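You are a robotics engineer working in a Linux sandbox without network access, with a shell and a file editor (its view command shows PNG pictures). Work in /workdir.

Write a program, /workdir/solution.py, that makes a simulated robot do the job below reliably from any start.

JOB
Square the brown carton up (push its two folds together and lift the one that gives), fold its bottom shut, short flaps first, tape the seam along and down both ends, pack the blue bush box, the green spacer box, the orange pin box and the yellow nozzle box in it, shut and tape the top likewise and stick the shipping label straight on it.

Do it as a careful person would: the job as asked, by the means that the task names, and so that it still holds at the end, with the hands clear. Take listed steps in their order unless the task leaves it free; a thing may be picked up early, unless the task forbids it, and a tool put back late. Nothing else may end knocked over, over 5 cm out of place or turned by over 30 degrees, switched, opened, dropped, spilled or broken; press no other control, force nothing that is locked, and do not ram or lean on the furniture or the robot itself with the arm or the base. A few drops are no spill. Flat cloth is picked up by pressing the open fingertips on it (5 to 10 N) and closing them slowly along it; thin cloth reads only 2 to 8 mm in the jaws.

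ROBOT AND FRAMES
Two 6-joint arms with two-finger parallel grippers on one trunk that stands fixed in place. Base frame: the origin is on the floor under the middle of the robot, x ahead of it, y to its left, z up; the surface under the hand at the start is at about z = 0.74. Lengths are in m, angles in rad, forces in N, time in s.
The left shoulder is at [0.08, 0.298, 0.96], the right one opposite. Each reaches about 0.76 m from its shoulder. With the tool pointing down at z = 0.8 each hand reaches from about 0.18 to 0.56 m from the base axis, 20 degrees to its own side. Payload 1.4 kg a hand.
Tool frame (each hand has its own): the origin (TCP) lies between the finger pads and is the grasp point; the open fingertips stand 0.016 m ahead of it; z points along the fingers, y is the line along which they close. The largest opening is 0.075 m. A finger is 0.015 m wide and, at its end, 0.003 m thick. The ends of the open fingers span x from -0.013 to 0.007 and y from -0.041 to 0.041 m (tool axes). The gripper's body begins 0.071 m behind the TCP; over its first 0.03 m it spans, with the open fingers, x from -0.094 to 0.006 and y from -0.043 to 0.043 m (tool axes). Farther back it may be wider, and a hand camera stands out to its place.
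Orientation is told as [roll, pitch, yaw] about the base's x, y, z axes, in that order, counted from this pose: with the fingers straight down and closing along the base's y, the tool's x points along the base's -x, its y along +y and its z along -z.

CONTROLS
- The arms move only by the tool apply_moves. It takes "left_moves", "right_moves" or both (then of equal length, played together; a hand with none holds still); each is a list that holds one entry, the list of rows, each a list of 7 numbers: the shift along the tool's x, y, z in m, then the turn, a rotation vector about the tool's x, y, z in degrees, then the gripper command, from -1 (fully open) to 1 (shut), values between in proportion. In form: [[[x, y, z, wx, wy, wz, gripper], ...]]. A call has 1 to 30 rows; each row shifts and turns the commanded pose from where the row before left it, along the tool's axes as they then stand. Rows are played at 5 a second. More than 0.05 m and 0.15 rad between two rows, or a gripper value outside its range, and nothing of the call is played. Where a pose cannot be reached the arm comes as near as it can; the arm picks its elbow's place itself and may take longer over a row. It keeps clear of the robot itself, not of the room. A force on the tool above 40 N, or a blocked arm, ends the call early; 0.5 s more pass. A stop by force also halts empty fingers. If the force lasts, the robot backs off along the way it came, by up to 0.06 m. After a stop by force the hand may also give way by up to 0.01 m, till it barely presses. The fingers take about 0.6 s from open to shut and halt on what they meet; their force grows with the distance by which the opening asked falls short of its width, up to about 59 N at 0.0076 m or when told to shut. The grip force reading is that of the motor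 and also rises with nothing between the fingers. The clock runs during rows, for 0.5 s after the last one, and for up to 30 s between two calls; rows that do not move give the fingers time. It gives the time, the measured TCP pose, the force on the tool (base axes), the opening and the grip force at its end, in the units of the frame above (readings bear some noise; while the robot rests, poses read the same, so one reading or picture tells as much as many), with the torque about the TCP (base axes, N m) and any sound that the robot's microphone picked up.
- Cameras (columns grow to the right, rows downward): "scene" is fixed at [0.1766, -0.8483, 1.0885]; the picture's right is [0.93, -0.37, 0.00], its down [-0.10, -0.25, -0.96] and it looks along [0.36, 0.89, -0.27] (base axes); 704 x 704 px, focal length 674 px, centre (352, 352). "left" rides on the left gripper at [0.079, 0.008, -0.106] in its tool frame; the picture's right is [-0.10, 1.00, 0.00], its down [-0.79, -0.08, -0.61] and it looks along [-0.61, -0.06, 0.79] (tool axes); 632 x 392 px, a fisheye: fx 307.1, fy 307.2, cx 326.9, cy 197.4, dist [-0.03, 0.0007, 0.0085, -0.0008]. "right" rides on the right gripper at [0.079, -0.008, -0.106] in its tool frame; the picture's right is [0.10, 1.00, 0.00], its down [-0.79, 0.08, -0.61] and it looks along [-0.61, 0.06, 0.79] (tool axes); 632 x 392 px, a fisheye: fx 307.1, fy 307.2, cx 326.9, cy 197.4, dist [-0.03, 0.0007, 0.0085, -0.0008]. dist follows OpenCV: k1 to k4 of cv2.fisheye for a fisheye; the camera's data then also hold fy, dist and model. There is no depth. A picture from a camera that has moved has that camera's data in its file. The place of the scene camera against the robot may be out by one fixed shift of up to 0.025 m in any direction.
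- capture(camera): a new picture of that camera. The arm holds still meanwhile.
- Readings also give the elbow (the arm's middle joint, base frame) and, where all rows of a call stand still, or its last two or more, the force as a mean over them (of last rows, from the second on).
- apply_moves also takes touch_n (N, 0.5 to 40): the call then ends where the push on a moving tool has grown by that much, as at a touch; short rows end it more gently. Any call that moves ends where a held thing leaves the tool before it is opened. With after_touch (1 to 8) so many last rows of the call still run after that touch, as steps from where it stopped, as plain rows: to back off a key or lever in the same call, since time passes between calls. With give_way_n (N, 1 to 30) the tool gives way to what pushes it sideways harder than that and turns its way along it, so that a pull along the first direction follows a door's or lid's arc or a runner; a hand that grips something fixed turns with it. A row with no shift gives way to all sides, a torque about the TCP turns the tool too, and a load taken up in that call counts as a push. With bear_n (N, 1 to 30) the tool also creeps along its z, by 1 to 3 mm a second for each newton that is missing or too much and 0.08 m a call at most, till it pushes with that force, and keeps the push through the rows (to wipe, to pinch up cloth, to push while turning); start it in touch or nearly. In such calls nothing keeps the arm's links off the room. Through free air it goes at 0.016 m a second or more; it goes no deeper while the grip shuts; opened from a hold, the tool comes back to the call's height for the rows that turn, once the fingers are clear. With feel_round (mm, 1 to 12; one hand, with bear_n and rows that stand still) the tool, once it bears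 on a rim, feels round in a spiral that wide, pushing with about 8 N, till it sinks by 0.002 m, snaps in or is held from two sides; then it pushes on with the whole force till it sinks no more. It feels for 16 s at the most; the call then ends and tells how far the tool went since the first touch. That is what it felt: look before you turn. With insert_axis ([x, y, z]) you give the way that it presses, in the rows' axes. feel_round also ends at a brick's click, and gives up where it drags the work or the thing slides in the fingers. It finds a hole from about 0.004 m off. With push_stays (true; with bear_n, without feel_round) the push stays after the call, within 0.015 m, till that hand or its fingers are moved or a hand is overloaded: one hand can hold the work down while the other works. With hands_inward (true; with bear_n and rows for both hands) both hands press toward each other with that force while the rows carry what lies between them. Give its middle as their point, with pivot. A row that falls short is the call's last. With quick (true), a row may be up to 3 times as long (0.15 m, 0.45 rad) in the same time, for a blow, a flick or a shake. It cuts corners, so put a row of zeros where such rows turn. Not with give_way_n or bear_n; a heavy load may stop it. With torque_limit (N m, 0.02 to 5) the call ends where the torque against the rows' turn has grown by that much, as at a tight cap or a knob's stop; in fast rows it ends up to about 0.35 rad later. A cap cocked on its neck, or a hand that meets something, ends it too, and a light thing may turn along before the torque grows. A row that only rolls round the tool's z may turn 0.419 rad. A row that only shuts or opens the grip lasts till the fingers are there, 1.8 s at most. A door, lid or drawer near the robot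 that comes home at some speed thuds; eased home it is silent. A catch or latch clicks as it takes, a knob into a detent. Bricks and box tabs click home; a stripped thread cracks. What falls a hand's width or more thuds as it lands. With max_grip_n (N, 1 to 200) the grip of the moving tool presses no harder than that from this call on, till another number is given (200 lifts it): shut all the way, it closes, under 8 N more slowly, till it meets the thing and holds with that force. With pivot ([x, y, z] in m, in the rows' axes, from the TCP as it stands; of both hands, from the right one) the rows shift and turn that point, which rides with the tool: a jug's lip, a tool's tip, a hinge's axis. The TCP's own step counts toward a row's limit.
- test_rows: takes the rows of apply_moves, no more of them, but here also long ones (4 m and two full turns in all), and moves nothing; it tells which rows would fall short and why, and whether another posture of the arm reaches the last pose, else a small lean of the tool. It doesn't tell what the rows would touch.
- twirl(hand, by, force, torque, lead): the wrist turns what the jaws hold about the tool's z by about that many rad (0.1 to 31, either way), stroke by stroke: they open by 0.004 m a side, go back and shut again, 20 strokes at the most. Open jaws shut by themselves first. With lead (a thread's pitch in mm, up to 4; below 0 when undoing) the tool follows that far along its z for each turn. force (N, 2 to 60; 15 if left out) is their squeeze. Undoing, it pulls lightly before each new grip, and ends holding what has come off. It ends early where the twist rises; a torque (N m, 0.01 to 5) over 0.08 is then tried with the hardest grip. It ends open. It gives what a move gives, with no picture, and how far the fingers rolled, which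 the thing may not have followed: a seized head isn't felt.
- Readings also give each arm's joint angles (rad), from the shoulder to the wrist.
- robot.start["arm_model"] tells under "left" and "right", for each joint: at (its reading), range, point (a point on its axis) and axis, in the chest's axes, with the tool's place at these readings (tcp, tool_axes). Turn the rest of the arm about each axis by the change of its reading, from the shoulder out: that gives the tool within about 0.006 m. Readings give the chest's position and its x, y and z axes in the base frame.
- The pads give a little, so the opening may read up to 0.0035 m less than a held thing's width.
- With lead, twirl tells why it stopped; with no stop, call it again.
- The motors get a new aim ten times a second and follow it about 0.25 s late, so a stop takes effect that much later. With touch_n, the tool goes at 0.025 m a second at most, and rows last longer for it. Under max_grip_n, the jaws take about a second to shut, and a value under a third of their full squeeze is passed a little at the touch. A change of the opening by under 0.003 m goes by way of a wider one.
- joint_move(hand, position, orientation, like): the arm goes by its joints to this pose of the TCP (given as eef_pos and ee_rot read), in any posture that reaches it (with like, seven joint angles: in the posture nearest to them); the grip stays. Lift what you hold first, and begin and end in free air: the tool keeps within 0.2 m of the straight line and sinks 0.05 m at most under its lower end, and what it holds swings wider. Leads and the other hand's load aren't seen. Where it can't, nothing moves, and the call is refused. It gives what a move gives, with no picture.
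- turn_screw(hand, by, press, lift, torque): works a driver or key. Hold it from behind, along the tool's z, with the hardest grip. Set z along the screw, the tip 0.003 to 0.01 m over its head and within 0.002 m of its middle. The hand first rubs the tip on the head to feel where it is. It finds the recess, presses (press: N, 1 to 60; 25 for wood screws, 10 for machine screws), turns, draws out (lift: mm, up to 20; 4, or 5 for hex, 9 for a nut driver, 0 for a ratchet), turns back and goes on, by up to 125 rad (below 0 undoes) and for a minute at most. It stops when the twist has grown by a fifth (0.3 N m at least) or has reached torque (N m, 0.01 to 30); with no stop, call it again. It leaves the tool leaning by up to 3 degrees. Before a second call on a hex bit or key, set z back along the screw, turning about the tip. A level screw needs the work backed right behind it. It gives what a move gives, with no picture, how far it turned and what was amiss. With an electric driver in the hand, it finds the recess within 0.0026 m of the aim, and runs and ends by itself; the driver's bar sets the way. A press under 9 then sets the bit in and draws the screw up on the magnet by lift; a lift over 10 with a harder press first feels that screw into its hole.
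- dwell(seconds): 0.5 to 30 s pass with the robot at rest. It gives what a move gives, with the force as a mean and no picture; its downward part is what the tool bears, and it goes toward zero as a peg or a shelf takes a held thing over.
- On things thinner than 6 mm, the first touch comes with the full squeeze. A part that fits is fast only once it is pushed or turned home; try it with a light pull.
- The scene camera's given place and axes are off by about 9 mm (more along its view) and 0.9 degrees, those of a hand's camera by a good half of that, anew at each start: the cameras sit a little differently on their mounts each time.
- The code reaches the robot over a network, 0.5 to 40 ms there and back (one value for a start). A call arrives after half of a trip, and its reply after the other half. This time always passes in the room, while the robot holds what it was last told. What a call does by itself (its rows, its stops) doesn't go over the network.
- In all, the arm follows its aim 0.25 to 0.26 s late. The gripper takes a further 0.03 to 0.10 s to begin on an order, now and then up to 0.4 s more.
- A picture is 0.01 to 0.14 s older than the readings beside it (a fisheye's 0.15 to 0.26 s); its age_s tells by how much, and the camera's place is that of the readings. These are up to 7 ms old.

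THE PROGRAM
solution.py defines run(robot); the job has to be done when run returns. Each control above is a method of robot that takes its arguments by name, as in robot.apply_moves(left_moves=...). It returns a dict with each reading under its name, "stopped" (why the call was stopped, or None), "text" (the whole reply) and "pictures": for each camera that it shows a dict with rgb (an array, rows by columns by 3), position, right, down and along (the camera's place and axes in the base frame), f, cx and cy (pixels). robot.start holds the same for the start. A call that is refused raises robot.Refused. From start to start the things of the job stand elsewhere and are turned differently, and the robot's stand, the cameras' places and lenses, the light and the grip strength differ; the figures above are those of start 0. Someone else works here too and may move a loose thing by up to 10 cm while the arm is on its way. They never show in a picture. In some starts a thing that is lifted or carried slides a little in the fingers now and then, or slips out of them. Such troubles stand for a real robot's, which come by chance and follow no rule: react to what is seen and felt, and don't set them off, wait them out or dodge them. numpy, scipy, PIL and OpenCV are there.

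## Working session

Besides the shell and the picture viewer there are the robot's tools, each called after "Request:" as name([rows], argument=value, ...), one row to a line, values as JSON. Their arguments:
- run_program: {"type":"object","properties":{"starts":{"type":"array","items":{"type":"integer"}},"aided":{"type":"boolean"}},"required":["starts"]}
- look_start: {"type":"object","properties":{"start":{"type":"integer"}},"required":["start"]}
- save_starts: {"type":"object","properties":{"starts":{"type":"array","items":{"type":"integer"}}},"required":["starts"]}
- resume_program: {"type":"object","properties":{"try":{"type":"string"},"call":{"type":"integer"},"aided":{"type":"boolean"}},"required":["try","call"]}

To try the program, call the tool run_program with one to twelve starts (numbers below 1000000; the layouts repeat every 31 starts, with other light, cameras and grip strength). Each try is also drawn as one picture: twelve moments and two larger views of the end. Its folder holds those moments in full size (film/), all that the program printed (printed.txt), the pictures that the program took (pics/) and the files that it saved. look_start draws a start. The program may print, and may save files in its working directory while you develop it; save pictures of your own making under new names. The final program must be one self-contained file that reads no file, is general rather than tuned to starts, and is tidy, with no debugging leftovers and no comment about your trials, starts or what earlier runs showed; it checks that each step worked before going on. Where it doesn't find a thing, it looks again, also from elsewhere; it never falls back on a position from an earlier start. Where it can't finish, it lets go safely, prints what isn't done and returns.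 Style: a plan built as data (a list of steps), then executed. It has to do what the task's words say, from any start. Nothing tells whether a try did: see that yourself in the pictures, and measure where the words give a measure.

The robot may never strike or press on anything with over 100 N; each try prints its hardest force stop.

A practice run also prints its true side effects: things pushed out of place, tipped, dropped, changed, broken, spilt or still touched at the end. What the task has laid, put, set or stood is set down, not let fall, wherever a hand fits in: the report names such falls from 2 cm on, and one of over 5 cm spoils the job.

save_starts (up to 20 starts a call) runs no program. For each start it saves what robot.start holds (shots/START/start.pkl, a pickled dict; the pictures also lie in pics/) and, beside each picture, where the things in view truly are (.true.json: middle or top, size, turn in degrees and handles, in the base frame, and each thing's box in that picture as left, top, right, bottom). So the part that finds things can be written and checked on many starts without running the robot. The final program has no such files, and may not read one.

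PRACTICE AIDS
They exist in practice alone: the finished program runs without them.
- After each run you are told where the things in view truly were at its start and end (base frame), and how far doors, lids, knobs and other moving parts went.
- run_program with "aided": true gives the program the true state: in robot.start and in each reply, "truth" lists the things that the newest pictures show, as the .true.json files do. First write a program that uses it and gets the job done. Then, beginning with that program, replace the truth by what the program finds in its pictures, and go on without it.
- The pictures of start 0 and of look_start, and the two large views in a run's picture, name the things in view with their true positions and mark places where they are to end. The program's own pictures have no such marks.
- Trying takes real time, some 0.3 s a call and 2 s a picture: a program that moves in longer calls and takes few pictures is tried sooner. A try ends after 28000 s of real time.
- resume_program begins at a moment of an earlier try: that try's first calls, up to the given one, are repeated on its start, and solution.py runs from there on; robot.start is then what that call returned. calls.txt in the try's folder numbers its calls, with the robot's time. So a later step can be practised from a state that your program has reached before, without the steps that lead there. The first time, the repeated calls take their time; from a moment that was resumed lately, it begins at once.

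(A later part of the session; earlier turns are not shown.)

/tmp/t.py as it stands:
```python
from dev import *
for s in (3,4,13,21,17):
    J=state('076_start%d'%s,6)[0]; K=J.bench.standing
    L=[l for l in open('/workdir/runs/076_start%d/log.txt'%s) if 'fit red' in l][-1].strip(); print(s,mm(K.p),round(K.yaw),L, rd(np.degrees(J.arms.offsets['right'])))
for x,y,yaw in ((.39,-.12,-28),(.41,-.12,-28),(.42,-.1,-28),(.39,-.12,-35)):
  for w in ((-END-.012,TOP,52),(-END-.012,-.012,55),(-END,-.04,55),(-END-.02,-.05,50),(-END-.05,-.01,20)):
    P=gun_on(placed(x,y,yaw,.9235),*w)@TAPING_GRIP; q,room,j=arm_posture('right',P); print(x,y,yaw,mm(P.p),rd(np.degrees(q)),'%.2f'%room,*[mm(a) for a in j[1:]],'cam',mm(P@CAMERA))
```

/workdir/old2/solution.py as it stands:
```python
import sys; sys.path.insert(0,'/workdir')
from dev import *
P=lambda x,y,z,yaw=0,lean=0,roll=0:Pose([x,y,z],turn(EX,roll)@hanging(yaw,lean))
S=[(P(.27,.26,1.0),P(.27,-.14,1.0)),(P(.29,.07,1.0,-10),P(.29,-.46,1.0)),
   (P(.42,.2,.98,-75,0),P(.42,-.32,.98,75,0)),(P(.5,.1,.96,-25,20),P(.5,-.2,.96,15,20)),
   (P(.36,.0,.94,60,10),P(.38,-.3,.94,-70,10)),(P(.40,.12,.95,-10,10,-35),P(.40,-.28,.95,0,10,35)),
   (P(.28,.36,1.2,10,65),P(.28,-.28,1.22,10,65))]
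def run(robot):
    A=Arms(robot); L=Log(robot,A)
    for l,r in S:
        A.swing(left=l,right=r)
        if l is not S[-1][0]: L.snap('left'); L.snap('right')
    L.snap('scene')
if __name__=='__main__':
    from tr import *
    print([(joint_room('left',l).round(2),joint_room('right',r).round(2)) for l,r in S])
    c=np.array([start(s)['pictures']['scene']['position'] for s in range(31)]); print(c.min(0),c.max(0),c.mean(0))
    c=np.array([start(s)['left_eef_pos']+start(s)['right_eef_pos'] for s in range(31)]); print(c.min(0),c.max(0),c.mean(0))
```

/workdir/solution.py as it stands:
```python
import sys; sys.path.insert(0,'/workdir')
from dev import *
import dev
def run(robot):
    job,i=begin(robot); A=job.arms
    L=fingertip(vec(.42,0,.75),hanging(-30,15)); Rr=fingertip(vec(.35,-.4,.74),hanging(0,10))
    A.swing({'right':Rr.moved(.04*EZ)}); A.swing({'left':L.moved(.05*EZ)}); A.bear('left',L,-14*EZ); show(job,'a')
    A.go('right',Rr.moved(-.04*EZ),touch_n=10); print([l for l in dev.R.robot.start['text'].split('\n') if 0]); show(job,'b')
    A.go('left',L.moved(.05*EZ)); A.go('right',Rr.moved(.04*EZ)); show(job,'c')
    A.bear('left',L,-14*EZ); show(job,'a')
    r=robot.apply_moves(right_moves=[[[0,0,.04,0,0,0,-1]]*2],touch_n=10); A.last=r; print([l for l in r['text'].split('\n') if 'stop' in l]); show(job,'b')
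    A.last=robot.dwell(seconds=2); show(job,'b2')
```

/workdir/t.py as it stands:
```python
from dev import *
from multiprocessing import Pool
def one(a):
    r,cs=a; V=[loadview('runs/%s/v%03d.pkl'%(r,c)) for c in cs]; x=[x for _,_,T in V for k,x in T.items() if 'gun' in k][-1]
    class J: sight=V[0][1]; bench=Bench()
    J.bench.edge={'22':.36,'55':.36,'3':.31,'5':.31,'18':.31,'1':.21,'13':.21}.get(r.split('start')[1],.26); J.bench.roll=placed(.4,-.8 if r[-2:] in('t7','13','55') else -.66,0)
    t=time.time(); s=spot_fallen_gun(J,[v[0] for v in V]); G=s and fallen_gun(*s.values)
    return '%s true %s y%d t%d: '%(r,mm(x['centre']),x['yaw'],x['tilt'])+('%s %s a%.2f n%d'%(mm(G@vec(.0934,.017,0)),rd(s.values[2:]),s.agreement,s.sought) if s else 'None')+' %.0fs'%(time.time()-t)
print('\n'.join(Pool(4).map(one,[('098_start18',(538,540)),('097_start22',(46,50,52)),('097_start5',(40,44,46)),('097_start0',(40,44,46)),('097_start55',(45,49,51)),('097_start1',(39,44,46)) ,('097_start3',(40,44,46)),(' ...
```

```bash
cd /workdir && cat src/d_things.py src/g_job.py src/z_plan.py
```

```text
BOXES = {"blue": (0.080, 0.050, 0.038), "green": (0.080, 0.045, 0.034),
         "orange": (0.075, 0.040, 0.030), "yellow": (0.070, 0.045, 0.036)}
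LONG, SHORT, FLAP, BOARD = 0.24, 0.17, 0.086, 0.0035
HINGE = 0.047
HALF_LONG, HALF_SHORT = LONG / 2 + BOARD, SHORT / 2 + BOARD
HALF_TUBE, HALF_SHUT = HINGE + BOARD + FLAP, HINGE + 0.0055
HALF_FLAT = 0.207
LABEL = (-0.057, 0.057, -0.038, 0.038)
FEEDER = (-0.027, 0.083, -0.06, 0.06, 0.0, 0.075)
BIN = (-0.118, 0.118, -0.075, 0.075, 0.0, 0.125)
ROLLS = (-0.055, 0.25, -0.15, 0.06, 0.0, 0.05)
HANDLE = (-0.059, 0.069, -0.009, 0.009, -0.018, 0.013)
HUB, ROLLER = vec(0.13, 0.025, 0.0), vec(0.235, -0.033, 0.0)
GUN_HEIGHT, ROLL_RADIUS = 0.029, 0.055
WORKTOP = (0.15, 0.88, -0.85, 0.6)
LOOSE = (0.05, 0.05, 30.0)


def grown(area, margin):
    return tuple(vec(*area[:4]) + margin * vec(-1, 1, -1, 1))


def quads(first, count):
    return [tuple(range(4 * i, 4 * i + 4)) for i in range(first, first + count)]


def finger_shape(hand):
    sections = ((0.016, -0.003, 0.007, 0.0031), (-0.003, -0.019, 0.0042, 0.0081), (-0.04, -0.0424, 0.013, 0.0126))
    corners = np.array([(x, side * (OPENING / 2 + y), z) for side in (-1, 1) for z, back, front, thick in sections
                        for x, y in ((back, 0), (front, 0), (front, thick))])
    faces = [(0, 1, 2), (9, 10, 11)] + [(i, i + 1, i + 4, i + 3) for i in (0, 1, 3, 4, 9, 10, 12, 13)]
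    return Shape(lambda _: corners, [("dark", faces)], (), (), hand)


def flat_shape(values, wall=2.0, leeway=0.01):
    """The flat carton about its middle, or half open by the angle `wall`. The fold that gives lies at -y."""
    def build(v):
        y, z = -SHORT * cos(v[3]), SHORT * sin(v[3]) + 0.002
        profile = ((0.2045, 0.002), (0.2045, 0.005), (y + 0.205, z + BOARD), (y - 0.0365, z + BOARD), (y - 0.0365, z), (-0.035, 0.002))
        return placed(*v[:3]) @ [(x, *point) for x in (-0.1375, 0.1375) for point in profile]

    return Shape(build, [("card", prism(0, 6))], (*values, wall), (*LOOSE, leeway))


def flat_layers():
    area = (-HALF_TUBE, HALF_TUBE, -HALF_FLAT, HALF_FLAT)
    return [("card", 0.01, 1, area), ("card", 0.01, -0.5, grown(area, 0.04), area)]


def box_area(size):
    return -size[0] / 2, size[0] / 2, -size[1] / 2, size[1] / 2


def box_shape(name, size, label_up, floor, values):
    corners = np.vstack([block(*box_area(size), 0, size[2]), rectangle(*grown(box_area(size), -0.006), size[2])])
    parts = [(name, BLOCK_FACES)] + [("white", quads(2, 1))] * label_up
    return Shape(lambda v: placed(*v, floor) @ corners, parts, values, LOOSE)


def box_layers(name, size, label_up, floor):
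    area, z = box_area(size), size[2] + floor - TABLE
    inner = grown(area, -0.007)
    if not label_up:
        return [(name, z, 1, area), (name, z - size[2] / 2, -1, grown(area, 0.035), grown(area, 0.015))]
    return [(name, z, 2, area, grown(area, -0.006)), (name, z, -1, inner), ("white", z, 0.5, inner),
            (name, z, -0.5, grown(area, 0.02), grown(area, 0.004))]


def prism(first, count):
    """The faces of a prism whose two ends have `count` corners each, numbered from `first` on."""
    one, other = first + np.arange(2 * count).reshape(2, count)
    return [tuple(one), tuple(other)] + list(zip(one, np.roll(one, 1), np.roll(other, 1), other))


def gun_corners():
    section = [(side * y, side * z) for side in (1, -1) for y, z in ((0.008, -0.015), (0.011, -0.011), (0.011, 0.011), (0.008, 0.015))]
    rings = [HUB + turn(EZ, a) @ vec(radius, 0, z) for radius, z in ((0.038, 0.024), (ROLL_RADIUS, 0.024), (ROLL_RADIUS, -0.024))
             for a in range(0, 360, 15)]
    return np.array([(x, *point) for x in HANDLE[:2] for point in section] + rings)


GUN_PARTS = [("red", prism(0, 8) + [tuple(range(16, 40))]), ("tape", prism(40, 24))]


def gun_shape(values):
    corners = gun_corners()
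    return Shape(lambda v: placed(*v, TABLE + GUN_HEIGHT) @ corners, GUN_PARTS[:1], values, LOOSE)


def fallen_gun(x, y, yaw, pitch=None):
    """The gun with its hub over a point: lying flat or, where it has a pitch, standing on the rim of its roll."""
    if pitch is None:
        return placed(x, y, yaw, TABLE + GUN_HEIGHT) @ Pose(-HUB)
    return placed(x, y, yaw, TABLE + ROLL_RADIUS) @ Pose(R=turn(EY, -pitch) @ turn(EX, -90)) @ Pose(-HUB)


def fallen_gun_shape(*values):
    corners = gun_corners()
    return Shape(lambda v: fallen_gun(*v) @ corners, GUN_PARTS, values, (*LOOSE, 15)[:len(values)])


def gun_layers():
    hub = (HUB[0], HUB[0], HUB[1], HUB[1])
    return [("red", 0.045, 1, HANDLE[:4]), ("red", 0.055, 1, grown(hub, 0.028)),
            ("tape", 0.05, 0.5, grown(hub, 0.05), grown(hub, 0.036))]


def feeder_shape(values):
    """The feeder about the middle of its label, whose free end points along -x."""
    corners = np.vstack([block(*FEEDER), rectangle(*LABEL, FEEDER[5])])
    return Shape(lambda v: placed(*v) @ corners, [("dark", BLOCK_FACES), ("white", quads(2, 1))], values, LOOSE)


def feeder_layers():
    top, on_top = FEEDER[5], (FEEDER[0], *LABEL[1:])
    return [("white", top, 1, LABEL), ("dark", top, 1.5, FEEDER[:4], on_top)]


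def bin_layers():
    return [("blue", 0.02, 1, BIN[:4]), ("blue", 0.11, 1, BIN[:4]), ("blue", 0.07, -0.5, grown(BIN, 0.02), BIN[:4])]


def roll_layers():
    spot = (0, 0, 0, 0)
    return [("tape", 0.048, 1, grown(spot, 0.05), grown(spot, 0.036)), ("tape", 0.048, -0.8, grown(spot, 0.026)),
            ("tape", 0.0, 0.5, grown(spot, 0.05)), ("tape", 0.024, -1, grown(spot, 0.1), grown(spot, 0.075))]


def carton_corners(shear, upper, lower):
    """The erected carton about its middle: walls and flaps in the order -x, -y, +x, +y."""
    across = vec(np.sin(np.radians(shear)), np.cos(np.radians(shear)), 0)
    ring = [a * HALF_LONG * EX + b * HALF_SHORT * across for a, b in ((-1, 1), (-1, -1), (1, -1), (1, 1))]
    corners = []
    for i, (a, b) in enumerate(zip(ring, np.roll(ring, -1, 0))):
        along, rise = unit(b - a), (HINGE + BOARD * (i % 2)) * EZ
        inward = np.cross(EZ, along)
        corners += [a - rise, b - rise, b + rise, a + rise]
        a, b = a + BOARD * along, b - BOARD * along
        for end, angle in ((1, np.radians(upper[i])), (-1, np.radians(lower[i]))):
            flap = FLAP * (np.sin(angle) * inward + end * np.cos(angle) * EZ)
            corners += [p + end * rise for p in (a, b, b + flap, a + flap)]
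    return np.array(corners)


def carton_shape(values, resting, height, upper, lower, shear=0.0, shear_spread=5.0, flap_spread=5.0):
    """The carton turned by `resting` with its middle `height` over the table.

    Its numbers are x, y, yaw, the shear and the angles of the four upper and the four lower flaps."""
    def build(v):
        return (placed(*v[:3]) @ Pose(height * EZ, resting)) @ carton_corners(v[3], v[4:8], v[8:])

    spread = (*LOOSE, shear_spread, *np.broadcast_to(flap_spread, 4), 2, 2, 2, 2)
    return Shape(build, [("card", quads(0, 12))], (*values, shear, *upper, *lower), spread)


# Place, yaw, lean and roll of the left and the right hand for each pair of survey pictures.
SURVEY = (((0.27, 0.26, 1.0, 0, 0, 0), (0.27, -0.14, 1.0, 0, 0, 0)),
          ((0.29, 0.07, 1.0, -10, 0, 0), (0.32, -0.51, 1.0, 0, 5, 0)),
          ((0.42, 0.2, 0.98, -75, 0, 0), (0.42, -0.32, 0.98, 75, 0, 0)),
          ((0.5, 0.1, 0.96, -25, 20, 0), (0.5, -0.2, 0.96, 15, 20, 0)),
          ((0.36, 0.0, 0.94, 60, 10, 0), (0.38, -0.3, 0.94, -70, 10, 0)),
          ((0.4, 0.12, 0.95, -10, 10, -35), (0.4, -0.28, 0.95, 0, 10, 35)))


def resting(hand):
    return Pose((0.27, 0.33 * SIDE[hand], 1.02), hanging(-15 * SIDE[hand], 15))


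def steepest(profile, first):
    """Where a profile, sampled from `first` on, rises most."""
    return first + CELL * (np.argmax(np.convolve(profile, np.repeat((1, -1), 8), "valid")) + 7.5)


class Job:
    """The robot with what it knows; moves it through free air and finds things."""

    def __init__(self, robot):
        self.arms = Arms(robot)
        self.sight = Sight(self.arms)
        self.bench = Bench()
        self.loads = dict.fromkeys(HANDS)

    def balls(self, hand, pose):
        balls = arm_balls(hand, pose, round(max(self.arms.gap[hand], self.arms.width(hand)), 3))
        return balls if self.loads[hand] is None else np.vstack([balls, carried(pose, self.loads[hand])])

    def route(self, hand, goal):
        """The poses by way of which the hand gets to the goal with most room."""
        obstacles, other = self.bench.obstacles(), HANDS[hand == "left"]
        other_arm = self.balls(other, self.arms.aim(other))

        def room(q):
            pose = arm_pose(hand, q)
            balls = self.balls(hand, pose)
            own = min(body_gap(hand, pose, part) for part in (gripper_balls(0.0), self.loads[hand]) if part is not None)
            return np.array([thing.clearance(balls) for thing in obstacles] + [ball_gap(balls, other_arm) - 0.01, own])

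        def lifted(pose, up, back):
            return reachable_angles(hand, pose.moved(up * EZ - back * turn(EZ, bearing(hand, pose.p)) @ EX))

        ways = ((0, 0), (0.06, 0), (0.13, 0.02), (0.05, 0.09), (0.22, 0.05), (0.16, 0.14), (0.32, 0.1))
        stops = [lifted(pose, *way) for pose in (self.arms.aim(hand), goal) for way in ways]
        first, last = 0, len(ways)
        at_ends = [room(stops[first]), room(stops[last])]

        @lru_cache(maxsize=None)
        def lack(a, b):
            worst = 0.0
            for q in np.linspace(stops[a], stops[b], 2 + int(np.abs(stops[a] - stops[b]).max() / 0.07)):
                wanted = [np.minimum(rooms - 0.002 + 0.05 * np.abs(q - stops[end]).max(), 0.025)
                          for rooms, end in zip(at_ends, (first, last))]
                worst = max(worst, np.max(np.minimum(*wanted) - room(q)))
            return worst

        best = None
        for a, b in sorted(product(range(last), range(last, 2 * last)), key=sum):
            short = max(lack(first, a), lack(a, b), lack(b, last))
            if best is None or short < best[0] - 0.001:
                best = (short, a, b)
            if short < 0.001:
                break
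        return [arm_pose(hand, stops[i]) for i in best[1:] if i not in (first, last)] + [goal]

    def travel(self, hand, goal, gap=None):
        """Move through free air; after a knock, rise and try again. Ends early where a load slips out."""
        arms = self.arms
        for _ in range(3):
            legs = [{hand: pose} for pose in self.route(hand, goal)]
            if gap is not None:
                legs[-1][hand + "_gap"] = gap
            if not arms.swing(*legs) or arms.lag(hand, goal) < 0.015 or self.has_lost(hand):
                return
            arms.go(hand, arms.aim(hand).moved(vec(-0.01, 0.02 * SIDE[hand], 0.05)), speed=0.1)
        raise Failed(f"the {hand} arm is held up on its way")

    def travel_both(self, goals, gaps):
        """Move one hand after the other, first the one that is more in the other's way."""
        def room(hand):
            other = HANDS[hand == "left"]
            return min(ball_gap(self.balls(hand, goals[hand]), self.balls(other, self.arms.aim(other))), 0.08)

        order = sorted(HANDS, key=room, reverse=True)
        if room(order[0]) < 0.025:
            self.travel(order[1], resting(order[1]))
        for h in order:
            self.travel(h, goals[h], gaps[h] if isinstance(gaps, dict) else gaps)

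    def has_lost(self, hand):
        told = "left the tool" in (self.arms.last.get("stopped") or "")
        return self.loads[hand] is not None and (told or self.arms.width(hand) < 0.012)

    def go_and_see(self, hand, target, distance, elsewhere=False):
        """Bring the hand to where its camera has a good view of the target."""
        now, other = self.arms.aim(hand).p, HANDS[hand == "left"]
        obstacles, other_arm = self.bench.obstacles(), self.balls(other, self.arms.aim(other))
        choices = []
        for radius, aside, z in product((0.2, 0.28, 0.36, 0.44), (0, 20, -20, 40, -40, 60, -60), (-0.04, 0.03, 0.1)):
            place = shoulder(hand) + turn(EZ, bearing(hand, target) + aside) @ vec(radius, 0, z)
            pose, poor = watching(hand, target, place)
            poor += 3 * abs(np.linalg.norm(pose @ CAMERA - target) - distance) + 2 * max(0, 0.05 - SIDE[hand] * place[1])
            choices.append((poor - z + elsewhere * (np.linalg.norm(place - now) < 0.11), pose))
        for _, pose in sorted(choices, key=lambda choice: choice[0]):
            balls = self.balls(hand, pose)
            if min(thing.clearance(balls) for thing in obstacles) > 0.03 and ball_gap(balls, other_arm) > 0.05:
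                return self.travel(hand, pose)
        return None

    def pattern(self, name, floor=TABLE):
        """What to search for: layers, the shape to fit, the yaws to try and the least score."""
        if name in BOXES:
            form = (name, self.bench.sizes[name], self.bench.label_up[name], floor)
            return box_layers(*form), partial(box_shape, *form), range(0, 180, 12), 0.25
        return {"flat": (flat_layers(), flat_shape, range(-60, 61, 5), 0.4),
                "gun": (gun_layers(), gun_shape, range(-180, 180, 6), 0.25),
                "feeder": (feeder_layers(), feeder_shape, range(-90, 91, 8), 0.2)}[name]

    def spot(self, name, views, near=None, within=0.13):
        """The thing's shape as the views show it, or None."""
        layers, shape_at, yaws, least = self.pattern(name, TABLE if near is None else near.p[2])
        region = WORKTOP
        if near is not None:
            shape = shape_at((*near.p[:2], near.yaw))
            self.sight.fit(views, [shape], (20, 10, 5, 3))
            if shape.agreement > 0.7:
                return shape
            region = grown(np.repeat(near.p[:2], 2), within + 1.42 * max(np.abs(layer[3]).max() for layer in layers))
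            region = (max(region[0], self.bench.edge - 0.01), *region[1:])
        values, score = search([v for v in views if v.name in HANDS], layers, region, yaws)
        shape = shape_at(values)
        self.sight.fit(views, [shape])
        return shape if score > least and shape.agreement > 0.35 else None

    def find(self, name, hand, near):
        """Where the thing is: looks from where the hand stands, then from further back."""
        views = []
        for distance in (None, 0.28, 0.34, 0.4):
            if distance:
                self.go_and_see(hand, near.p, distance, elsewhere=True)
            views += self.sight.look(hand)
            shape = self.spot(name, views[-1:], near) or (distance and self.spot(name, views))
            if shape:
                return placed(*shape.values, near.p[2])
        raise Failed(f"the {name} {'box ' * (name in BOXES)}is not to be seen")


def survey(job):
    """Look the table over, learn how the cameras and joints are off, and find everything."""
    arms, sight, bench = job.arms, job.sight, job.bench
    views = []
    for pair in SURVEY:
        poses = {h: Pose(p[:3], turn(EX, p[5]) @ hanging(*p[3:5])) for h, p in zip(HANDS, pair)}
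        arms.swing({**poses, "left_gap": OPENING, "right_gap": OPENING})
        views += sight.look(*HANDS)
    arms.swing({h: resting(h) for h in HANDS})
    scene, fingers = sight.look("scene"), [finger_shape(h) for h in HANDS]
    sight.fit(views, fingers, (30, 15, 6, 3), learn=True)
    values, _ = search(views, flat_layers(), WORKTOP, range(-60, 61, 5))
    sight.fit(views + scene, fingers + [flat_shape(values)], (30, 15, 8, 4), learn=True)
    for view in views + scene:
        sight.hide_arms(view)
    shapes = {name: job.spot(name, views) for name in ("flat", "gun", "feeder", *BOXES)}
    for hand, y in (("left", 0.3), ("left", 0.05), ("right", -0.55), ("right", -0.25)):
        if not all(shapes.values()):
            arms.swing({hand: watching(hand, vec(0.6, y, TABLE), vec(0.4, y, 1.02))[0]})
            views += sight.look(hand)
            arms.swing({hand: resting(hand)})
            shapes = {name: shape or job.spot(name, views[-1:]) or job.spot(name, views) for name, shape in shapes.items()}
    if not all(shapes.values()):
        raise Failed("not found: " + ", ".join(name for name in shapes if not shapes[name]))
    sight.fit(views + scene, fingers + list(shapes.values()), (8, 4, 3), learn=True)
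    bench.flat, bench.feeder = shapes["flat"].place, shapes["feeder"].place
    bench.gun = shapes["gun"].place
    bench.boxes = {name: shapes[name].place for name in BOXES}
    bench.carton = flat_block(bench.flat)
    bench.bin = placed(*search(views, bin_layers(), WORKTOP, range(-20, 21, 10))[0])
    bench.edge = steepest(evidence(views, "white", level_grid((0.15, 0.45, -0.6, 0.3), TABLE)).mean(0), 0.15)
    strip = level_grid((bench.edge + 0.01, bench.edge + 0.15, 0.25, 0.65), TABLE)
    bench.end = steepest(-evidence(views, "white", strip).mean(1), 0.25)
    bench.roll = placed(*search(views, roll_layers(), (bench.edge, bench.edge + 0.28, -0.95, bench.gun.p[1] - 0.1), [0])[0])
    bench.choose_places()


PLAN = [
    ("look the table over", survey),
    ("make room for the carton", make_room),
    ("square the carton up", square_up),
    ("stand it bottom up", stand_bottom_up),
    ("bring it to the working place", steer),
    ("fold the bottom shut", fold_flaps),
    ("tape the bottom", tape_seam),
    ("turn the carton over", turn_over),
    ("bring it to the working place again", steer),
    ("pack the blue bush box", pack, "blue"),
    ("pack the green spacer box", pack, "green"),
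    ("pack the orange pin box", pack, "orange"),
    ("pack the yellow nozzle box", pack, "yellow"),
    ("fold the top shut", fold_flaps),
    ("tape the top", tape_seam),
    ("put the tape gun back", return_gun),
    ("stick the label on", stick_label),
    ("take the hands clear", stand_clear),
]


def run(robot):
    job = Job(robot)
    for number, (_, step, *details) in enumerate(PLAN):
        try:
            step(job, *details)
        except (Failed, robot.Refused) as trouble:
            print(f"Stopped: {trouble}.")
            print("Not done: " + "; ".join(title for title, *_ in PLAN[number:]) + ".")
            with suppress(Failed, robot.Refused):
                stand_clear(job)
            return
    print("Done.")
```

```bash
cd /workdir && cat src/f_bench.py src/e_poses.py; for r in 097_start1 097_start7 097_start13; do echo $r; ls runs/$r/*.pkl | tr '\n' ' ' | sed "s#runs/$r/##g"; echo; done; cat runs/097_start0/solution.py
```

```text
class Block:
    """A cuboid to keep clear of."""

    def __init__(self, pose, bounds):
        self.pose, self.bounds = pose, vec(*bounds)
        self.local = pose.inv()

    def clearance(self, balls):
        at = self.local @ balls[:, :3]
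        beyond = np.maximum(self.bounds[::2] - at, at - self.bounds[1::2])
        return np.min(np.linalg.norm(np.maximum(beyond, 0), axis=1) + np.minimum(beyond.max(1), 0) - balls[:, 3])

    def rim(self):
        """Points round its sides, as balls without size."""
        corners = rectangle(*self.bounds[:5])
        points = np.linspace(corners, np.roll(corners, 1, 0), 4, endpoint=False).reshape(-1, 3) + 0.005 * EZ
        return np.c_[self.pose @ points, np.zeros(len(points))]


def box_block(place, size):
    return Block(place, (*box_area(size), 0, size[2]))


def block_round(shape):
    corners = shape.place.inv() @ shape.build(shape.values)
    return Block(shape.place, np.c_[corners.min(0) - 0.003, corners.max(0) + 0.003].ravel())


def flat_block(place):
    return Block(place, (-HALF_TUBE, HALF_TUBE, -HALF_FLAT, HALF_FLAT, 0, 0.012))


def standing_block(place, spare=0.0, height=0.19):
    return Block(placed(*place.p[:2], place.yaw), (*grown(box_area((2 * HALF_LONG, 2 * HALF_SHORT)), spare), 0, height))


def tube_of(flat):
    return flat.moved(flat.R @ EY * (HALF_FLAT - LONG / 2 - 0.002))


def flat_of(tube):
    return tube.moved(tube.p - tube_of(tube).p)


class Bench:
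    """What is known of the table and the things on it, and where there is room."""

    def __init__(self):
        self.edge = self.end = None
        self.bin = self.roll = self.feeder = self.gun = self.gun_home = self.gun_taken = self.flat = None
        self.boxes, self.sizes, self.label_up = {}, dict(BOXES), dict.fromkeys(BOXES, True)
        self.carton = self.standing = self.flaps = None
        self.bottom_down, self.wall, self.shear = False, 0.0, 0.0
        self.squaring = self.work = None

    def stand(self, place, flaps):
        """Note where the carton stands (the middle of its upper opening, x along it) and its upper flaps' angles."""
        self.standing, self.flaps = place, flaps
        self.carton = standing_block(place, 0.004, place.p[2] + max(0.015, FLAP * cos(min(flaps))) + 0.004 - TABLE)

    def named(self):
        found = {"table": Block(Pose(), (self.edge, 1.5, -1, 1, 0, TABLE - 0.003)),
                 "stand": Block(Pose(), (-0.3, 0.165, -0.445, 0.445, 0, 0.868)),
                 "mast": Block(Pose(), (-0.07, 0, -0.03, 0.03, 0.8, 1.8)),
                 "board": Block(Pose((self.edge + 0.455, 0, TABLE), turn(EY, 25)), (0, 0.1, -0.6, 0.3, 0, 0.4)),
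                 "bin": Block(self.bin, BIN), "feeder": Block(self.feeder, FEEDER),
                 "label": Block(self.feeder, (*LABEL, FEEDER[5] - 0.01, FEEDER[5])),
                 "rolls": Block(self.roll, ROLLS),
                 "gun": self.gun and Block(self.gun, (HUB[0] - 0.05, 0.19, -0.045, 0.08, 0, 0.058)),
                 "handle": self.gun and Block(self.gun, (HANDLE[0], 0.25, -0.04, 0.01, 0, 0.05)),
                 "carton": self.carton}
        found.update({name: box_block(place, self.sizes[name]) for name, place in self.boxes.items()})
        return found

    def obstacles(self, *skip):
        return [thing for name, thing in self.named().items() if thing and name not in skip]

    def fixtures(self):
        return self.obstacles("table", "carton", *BOXES)

    def choose_places(self):
        """Pick where the carton is squared up, and where it is folded, taped and packed."""
        fixed, x = self.fixtures(), max(0.39, self.edge + 0.12)

        def squaring_room(tube):
            hands = [min(margin(h, cradle(h, tube, angle, 0.008), CRADLE_GAP, fixed) for angle in (0, 22, 45)) for h in HANDS]
            hands += [max(margin(h, clamp(h, tube.moved(0.11 * EZ), HALF_LONG + 0.025, 60, slant), 0.05, fixed)
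                          for slant in (40, 55)) for h in HANDS]
            rims = [chain((-HALF_TUBE, y, z, 0), (HALF_TUBE, y, z, 0), 8)
                    for y, z in ((-0.3, 0.01), (0.12, 0.01), (0.2, 0.07), (0.255, 0.11))]
            swept = carried(tube, np.vstack(rims))
            rooms = np.minimum(hands + [thing.clearance(swept) for thing in fixed], 0.025)
            return rooms.sum() + 3 * rooms.min() - 0.05 * np.hypot(*(tube.p[:2] - (x + 0.02, -0.17))) - 2e-4 * abs(tube.yaw)

        self.squaring = max((placed(x + ahead, y, yaw) for ahead in (-0.02, 0, 0.02) for yaw in (-14, -7, 0, 7)
                             for y in np.arange(-0.24, 0, 0.02)), key=squaring_room)

        def work_room(place):
            rim = standing_block(place).rim() + (0, 0, 0.04, 0)
            near = min(thing.clearance(rim) for thing in fixed)
            stretch = np.linalg.norm((place.p - shoulder("left"))[:2])
            return min(near, 0.05) - max(stretch - 0.548, 0) - 0.2 * abs(place.p[1] + 0.12)

        self.work = max((placed(max(0.41, x - 0.01), y, -28) for y in np.arange(-0.14, -0.04, 0.01)), key=work_room)

    def work_space(self):
        """The room that the carton will sweep."""
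        swept = [standing_block(self.work, 0.03)]
        if self.flat:
            goal, stood = flat_of(self.squaring), self.squaring.turned(EZ, -90)
            swept += [flat_block(self.flat.toward(goal, share)) for share in (0.3, 0.6)]
            swept += [flat_block(goal.moved(0.045 * goal.R[:, 1]))]
            swept += [standing_block(stood.toward(self.work, share), 0.015) for share in (0, 0.3, 0.6, 0.8)]
        return swept

    def grasps(self, hand, name, place, ways, obstacles):
        """Yield the ways to take a box, best first: the pose, the gap and how the box then sits."""
        width = self.sizes[name][1]
        for (least, most), (_, take, hold) in product(((0.2, 9), (0.08, 0.2)), box_grips(self.sizes[name], ways)):
            pose = place @ take
            if least < joint_room(hand, pose) <= most:
                for gap in (min(OPENING, width + 0.026), width + 0.015):
                    if all(clearance(hand, backed_off(pose, d), gap, obstacles) > 0.003 for d in (0, 0.03, 0.07)):
                        yield pose, gap, hold
                        break

    def in_the_way(self, name, place, spare=0.0):
        rim = box_block(place, self.sizes[name]).rim()
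        return min(zone.clearance(rim) for zone in self.work_space()) < spare

    def handy(self, name, place, ways=PACKING_WAYS):
        """Whether a box there can later be taken for packing."""
        return any(self.grasps("left", name, place, ways, self.obstacles("carton", name) + [standing_block(self.work, 0.01)]))

    def parking_places(self, name):
        """Yield free places for a box: roomy ones first, and of those the ones furthest out of the way."""
        others = self.obstacles("table", name)
        spots = product(np.arange(self.edge + 0.045, 0.62, 0.0125), np.arange(-0.05, self.end - 0.035, 0.0125))
        spots = sorted(spots, key=lambda s: np.hypot(s[0] - self.edge - 0.07, s[1] - self.end + 0.04))
        for (least, most), (x, y), yaw in product(((0.022, 1), (0.011, 0.022)), spots, (0, -30, -60, 25)):
            place = placed(x, y, yaw)
            rim = box_block(place, self.sizes[name]).rim()
            if (least < min(thing.clearance(rim) for thing in others) <= most and not self.in_the_way(name, place, 0.01)
                    and self.handy(name, place, PACKING_WAYS[:1])):
                yield place

    def relay_places(self):
        """Places on the flat carton where the right hand can leave a box for the left."""
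        return [placed(*(self.flat @ vec(x, y, 0))[:2], yaw, TABLE + 0.01)
                for y in (0.14, 0.11) for x in (-0.03, 0.02, 0.07) for yaw in (0, 15, 30)]

    def route_for(self, name, hand):
        """A grasp of the box and a place where that hand can set it down, or None."""
        obstacles = self.obstacles(name)
        places = list(islice(self.parking_places(name), 60))
        if hand == "right":
            places = self.relay_places() if places and self.flat and self.boxes[name].p[2] == TABLE else []
        for pose, gap, hold in self.grasps(hand, name, self.boxes[name], ANY_WAYS, obstacles):
            for place in places:
                if all(margin(hand, backed_off(place @ hold, d), self.sizes[name][1] + 0.014, obstacles) > 0.006
                       for d in (0.004, 0.05)):
                    return (pose, gap, hold), place
        return None


def clearance(hand, pose, gap, obstacles):
    balls = arm_balls(hand, pose, round(gap, 3))
    return min([thing.clearance(balls) for thing in obstacles] + [body_gap(hand, pose, gripper_balls(0.0))])


def margin(hand, pose, gap, obstacles):
    """The lesser of the clearance and the room in the joints, a radian counting as 0.1 m."""
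    return min(0.1 * joint_room(hand, pose), clearance(hand, pose, gap, obstacles))


CRADLE_GAP, WIDE_CRADLE = 0.014, 0.026
CLAMP_GAPS = {"left": 0.0, "right": 0.06}
# Slant, pitch and the share of the carton's roll that the hand follows. Under about 50 degrees of slant the
# slippery finger touches in place of its pad.
CLAMP_STYLES = {"left": [(62, pitch, share) for share in (0, 0.25, 0.5, -0.25) for pitch in (30, 45, 60, 15, 75, 0)],
                "right": list(product((62, 70), (70, 80, 60, 90, 50, 100, 40, 30), (1,)))}


def cradle_gap(hand, angle):
    return CRADLE_GAP if angle < 30 else {"left": 0.002, "right": 0.032}[hand]


def cradle(hand, tube, angle=0.0, off=0.0, up=0.0):
    """The slightly open fingers round a fold of the lying carton, whose end walls stand at `angle`.

    With the inner finger resting on the flat carton, the outer one's tip is level with the fold's hinge,
    where a push opens it best. `tube` is the middle of the wall on the table."""
    if hand == "left":
        tilt = np.interp(angle, (0, 4, 22, 45), (18, 26, 40, 32))
        tip = vec(0, LONG / 2 + 0.006 * (angle >= 30), 0.003)
    else:
        tilt, depth = np.interp(angle, (0, 4, 30), (17, 25, 38)), np.interp(angle, (22, 60, 90), (0, 0.004, 0.012))
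        slope, beyond = max(angle, 90 - tilt), np.interp(angle, (22, 45), (0, BOARD))
        fold = vec(0, -LONG / 2, BOARD) + turn(EX, -max(angle, 2)) @ vec(0, -SHORT, -beyond)
        tip = fold + vec(0, depth * cos(slope) / sin(slope), -depth)
    axes = turn(EX, -SIDE[hand] * tilt) @ hanging(0, 3 + 14 * sin(min(angle, 90)) * (hand == "right"))
    return tube @ fingertip(tip + vec(0, SIDE[hand] * off, up), axes, SIDE[hand] * cradle_gap(hand, angle) / 2)


def clamp(hand, middle, half, pitch, slant):
    """The fingertips' edge on a wall `half` beside `middle`, turned by `pitch` about the line between the hands."""
    inward, ahead = -SIDE[hand] * EY, vec(sin(pitch), 0, -cos(pitch))
    axes = tool_axes(sin(slant) * inward + cos(slant) * ahead, np.cross(ahead, inward))
    return middle @ fingertip(-half * inward - 0.007 * axes[:, 0], axes)


def watching(hand, target, place):
    """The pose at `place` from which the hand's camera sees the target clear of the fingers, and how poorly."""
    def rated(lean, tilt):
        pose = Pose(place, turn(EZ, out) @ turn(EY, -tilt) @ hanging(aside, lean))
        x, y, along = pose.inv() @ target - CAMERA
        return pose, abs(0.34 + np.arctan2(x, along)) + 0.5 * np.arctan2(y, along) ** 2 + 0.004 * tilt

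    out = bearing(hand, place)
    aside = np.clip(wrap(np.degrees(np.arctan2(*(target - place)[1::-1])) - out), -88, 88)
    choices = sorted((rated(lean, tilt) for lean in range(-20, 80, 5) for tilt in (0, 15, 30, 45)), key=lambda choice: choice[1])
    return next((choice for choice in choices if joint_room(hand, choice[0]) > 0.12), (choices[0][0], np.inf))


def box_grips(size, ways):
    """For each (lean, roll, skew, shift) and either end: its cost, the pose that takes a box and how it then sits."""
    grips = []
    for (lean, roll, skew, shift), end in product(ways, (0, 180)):
        tip = vec(shift + 0.01 * sin(lean), 0, max(0.013, size[2] - 0.02) + 0.006 * sin(lean) ** 2)
        take = fingertip(tip + 0.01 * abs(sin(roll)) * EZ, turn(EZ, skew) @ turn(EX, roll) @ hanging(0, lean))
        cost = abs(lean - 30) / 20 + (roll / 12) ** 2 + (skew / 15) ** 2 + (shift / 0.015) ** 2
        grips.append((cost, placed(0, 0, end, 0) @ take, fingertip(tip, hanging(0, lean))))
    return sorted(grips, key=lambda grip: grip[0])


PACKING_WAYS = tuple(product((22, 32, 40, 47), (0, -10, 10, -18, 18), (0, -18, 18), (0, 0.012)))
ANY_WAYS = tuple(product((-10, 5, 22, 35, 45, 52, 57), (0, -10, 10, -20, 20), (0, -20, 20), (0, 0.012, -0.014, -0.026)))


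def backed_off(pose, distance):
    """The pose drawn back and up within the plane between the fingers."""
    up = unit(EZ - pose.R[:, 1] * pose.R[2, 1])
    return pose.moved(distance * unit(up - pose.R[:, 2]))
097_start1
v002.pkl v003.pkl v005.pkl v006.pkl v008.pkl v009.pkl v011.pkl v012.pkl v014.pkl v015.pkl v017.pkl v018.pkl v020.pkl v022.pkl v030.pkl v033.pkl v040.pkl v042.pkl v044.pkl v046.pkl v048.pkl v050.pkl v052.pkl v054.pkl v056.pkl v058.pkl v060.pkl 
097_start7
v002.pkl v003.pkl v005.pkl v006.pkl v008.pkl v009.pkl v011.pkl v012.pkl v014.pkl v015.pkl v017.pkl v018.pkl v020.pkl v022.pkl v030.pkl v033.pkl v039.pkl v041.pkl v043.pkl v048.pkl v050.pkl v054.pkl v062.pkl v064.pkl v072.pkl v075.pkl v082.pkl v084.pkl v086.pkl v088.pkl v091.pkl v094.pkl v097.pkl v100.pkl v103.pkl v106.pkl v108.pkl v110.pkl v112.pkl 
097_start13
v002.pkl v003.pkl v005.pkl v006.pkl v008.pkl v009.pkl v011.pkl v012.pkl v014.pkl v015.pkl v017.pkl v018.pkl v020.pkl v022.pkl v030.pkl v033.pkl v040.pkl v042.pkl v044.pkl v046.pkl v054.pkl v056.pkl v062.pkl v064.pkl v066.pkl v068.pkl v070.pkl 
import sys; sys.path.insert(0,'/workdir')
from dev import *
import dev
def run(robot):
    job,i=begin(robot); A,B=job.arms,job.bench; survey(job); R=dev.R
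    B.standing=B.work.moved(0.19*EZ); rng=np.random.default_rng(int(B.gun.p[0]*1e5))
    def tg():
        x=[x for k,x in R.T.items() if 'gun' in k][0]; return '%s y%d t%d'%(mm(x.get('handles',[x['centre']])[0]),x['yaw'],x['tilt'])
    try:
        for share in rng.permutation([.3,.55,.85]):
            place=ready_gun(job)
            goal=bearing_gun(gun_on(B.standing,*UP_FAR_END[0][:3]),TAPING_GRIP)
            q0=reachable_angles('right',A.aim('right').moved(.06*EZ)); q1=reachable_angles('right',goal)
            A.swing({'right':arm_pose('right',q0)},{'right':arm_pose('right',q0+share*(q1-q0))},{'right':arm_pose('right',q0+(share+.1)*(q1-q0)),'right_gap':.075})
            A.play([{'right_gap':.075,'rows':5}]); snap(job); o='%.2f %s'%(share,tg())
            print(o,end=' '); lay_gun(job,place,TAPING_GRIP); print('found',mm(B.gun.p[:2]),round(B.gun.yaw),'#%d'%R.n,end=' ')
            move_gun(job,place); print('->',tg(),'#%d'%R.n)
        return_gun(job)
    except Failed as e: print('FAILED',R.n,e,tg())
    flush()
```

```bash
cd /workdir && sed -i "s/('097_start1',(39,44,46))/('097_start1',(40,44,46))/" t.py && time python3 t.py
```

```text
098_start18 true [643 -423 791] y174 t90: None 6s
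097_start22 true [617 -196 798] y137 t89: [616 -189 788] [138 23] a0.75 n372 10s
097_start5 true [579 -245 799] y147 t88: [581 -246 788] [146 23] a0.85 n387 11s
097_start0 true [621 -304 769] y132 t175: None 9s
097_start55 true [629 -420 798] y122 t90: None 10s
097_start1 true [609 -304 809] y165 t90: None 10s
097_start3 true [674 -314 811] y172 t92: None 9s
097_start7 true [680 -304 799] y135 t88: None 8s
097_start13 true [635 -272 769] y94 t0: [638 -271 769] [94] a0.88 n275 6s
097_start13 true [492 -599 789] y89 t90: [497 -602 790] [89 19] a0.82 n472 5s
real	0m24.253s
user	0m46.277s
sys	0m0.204s
```

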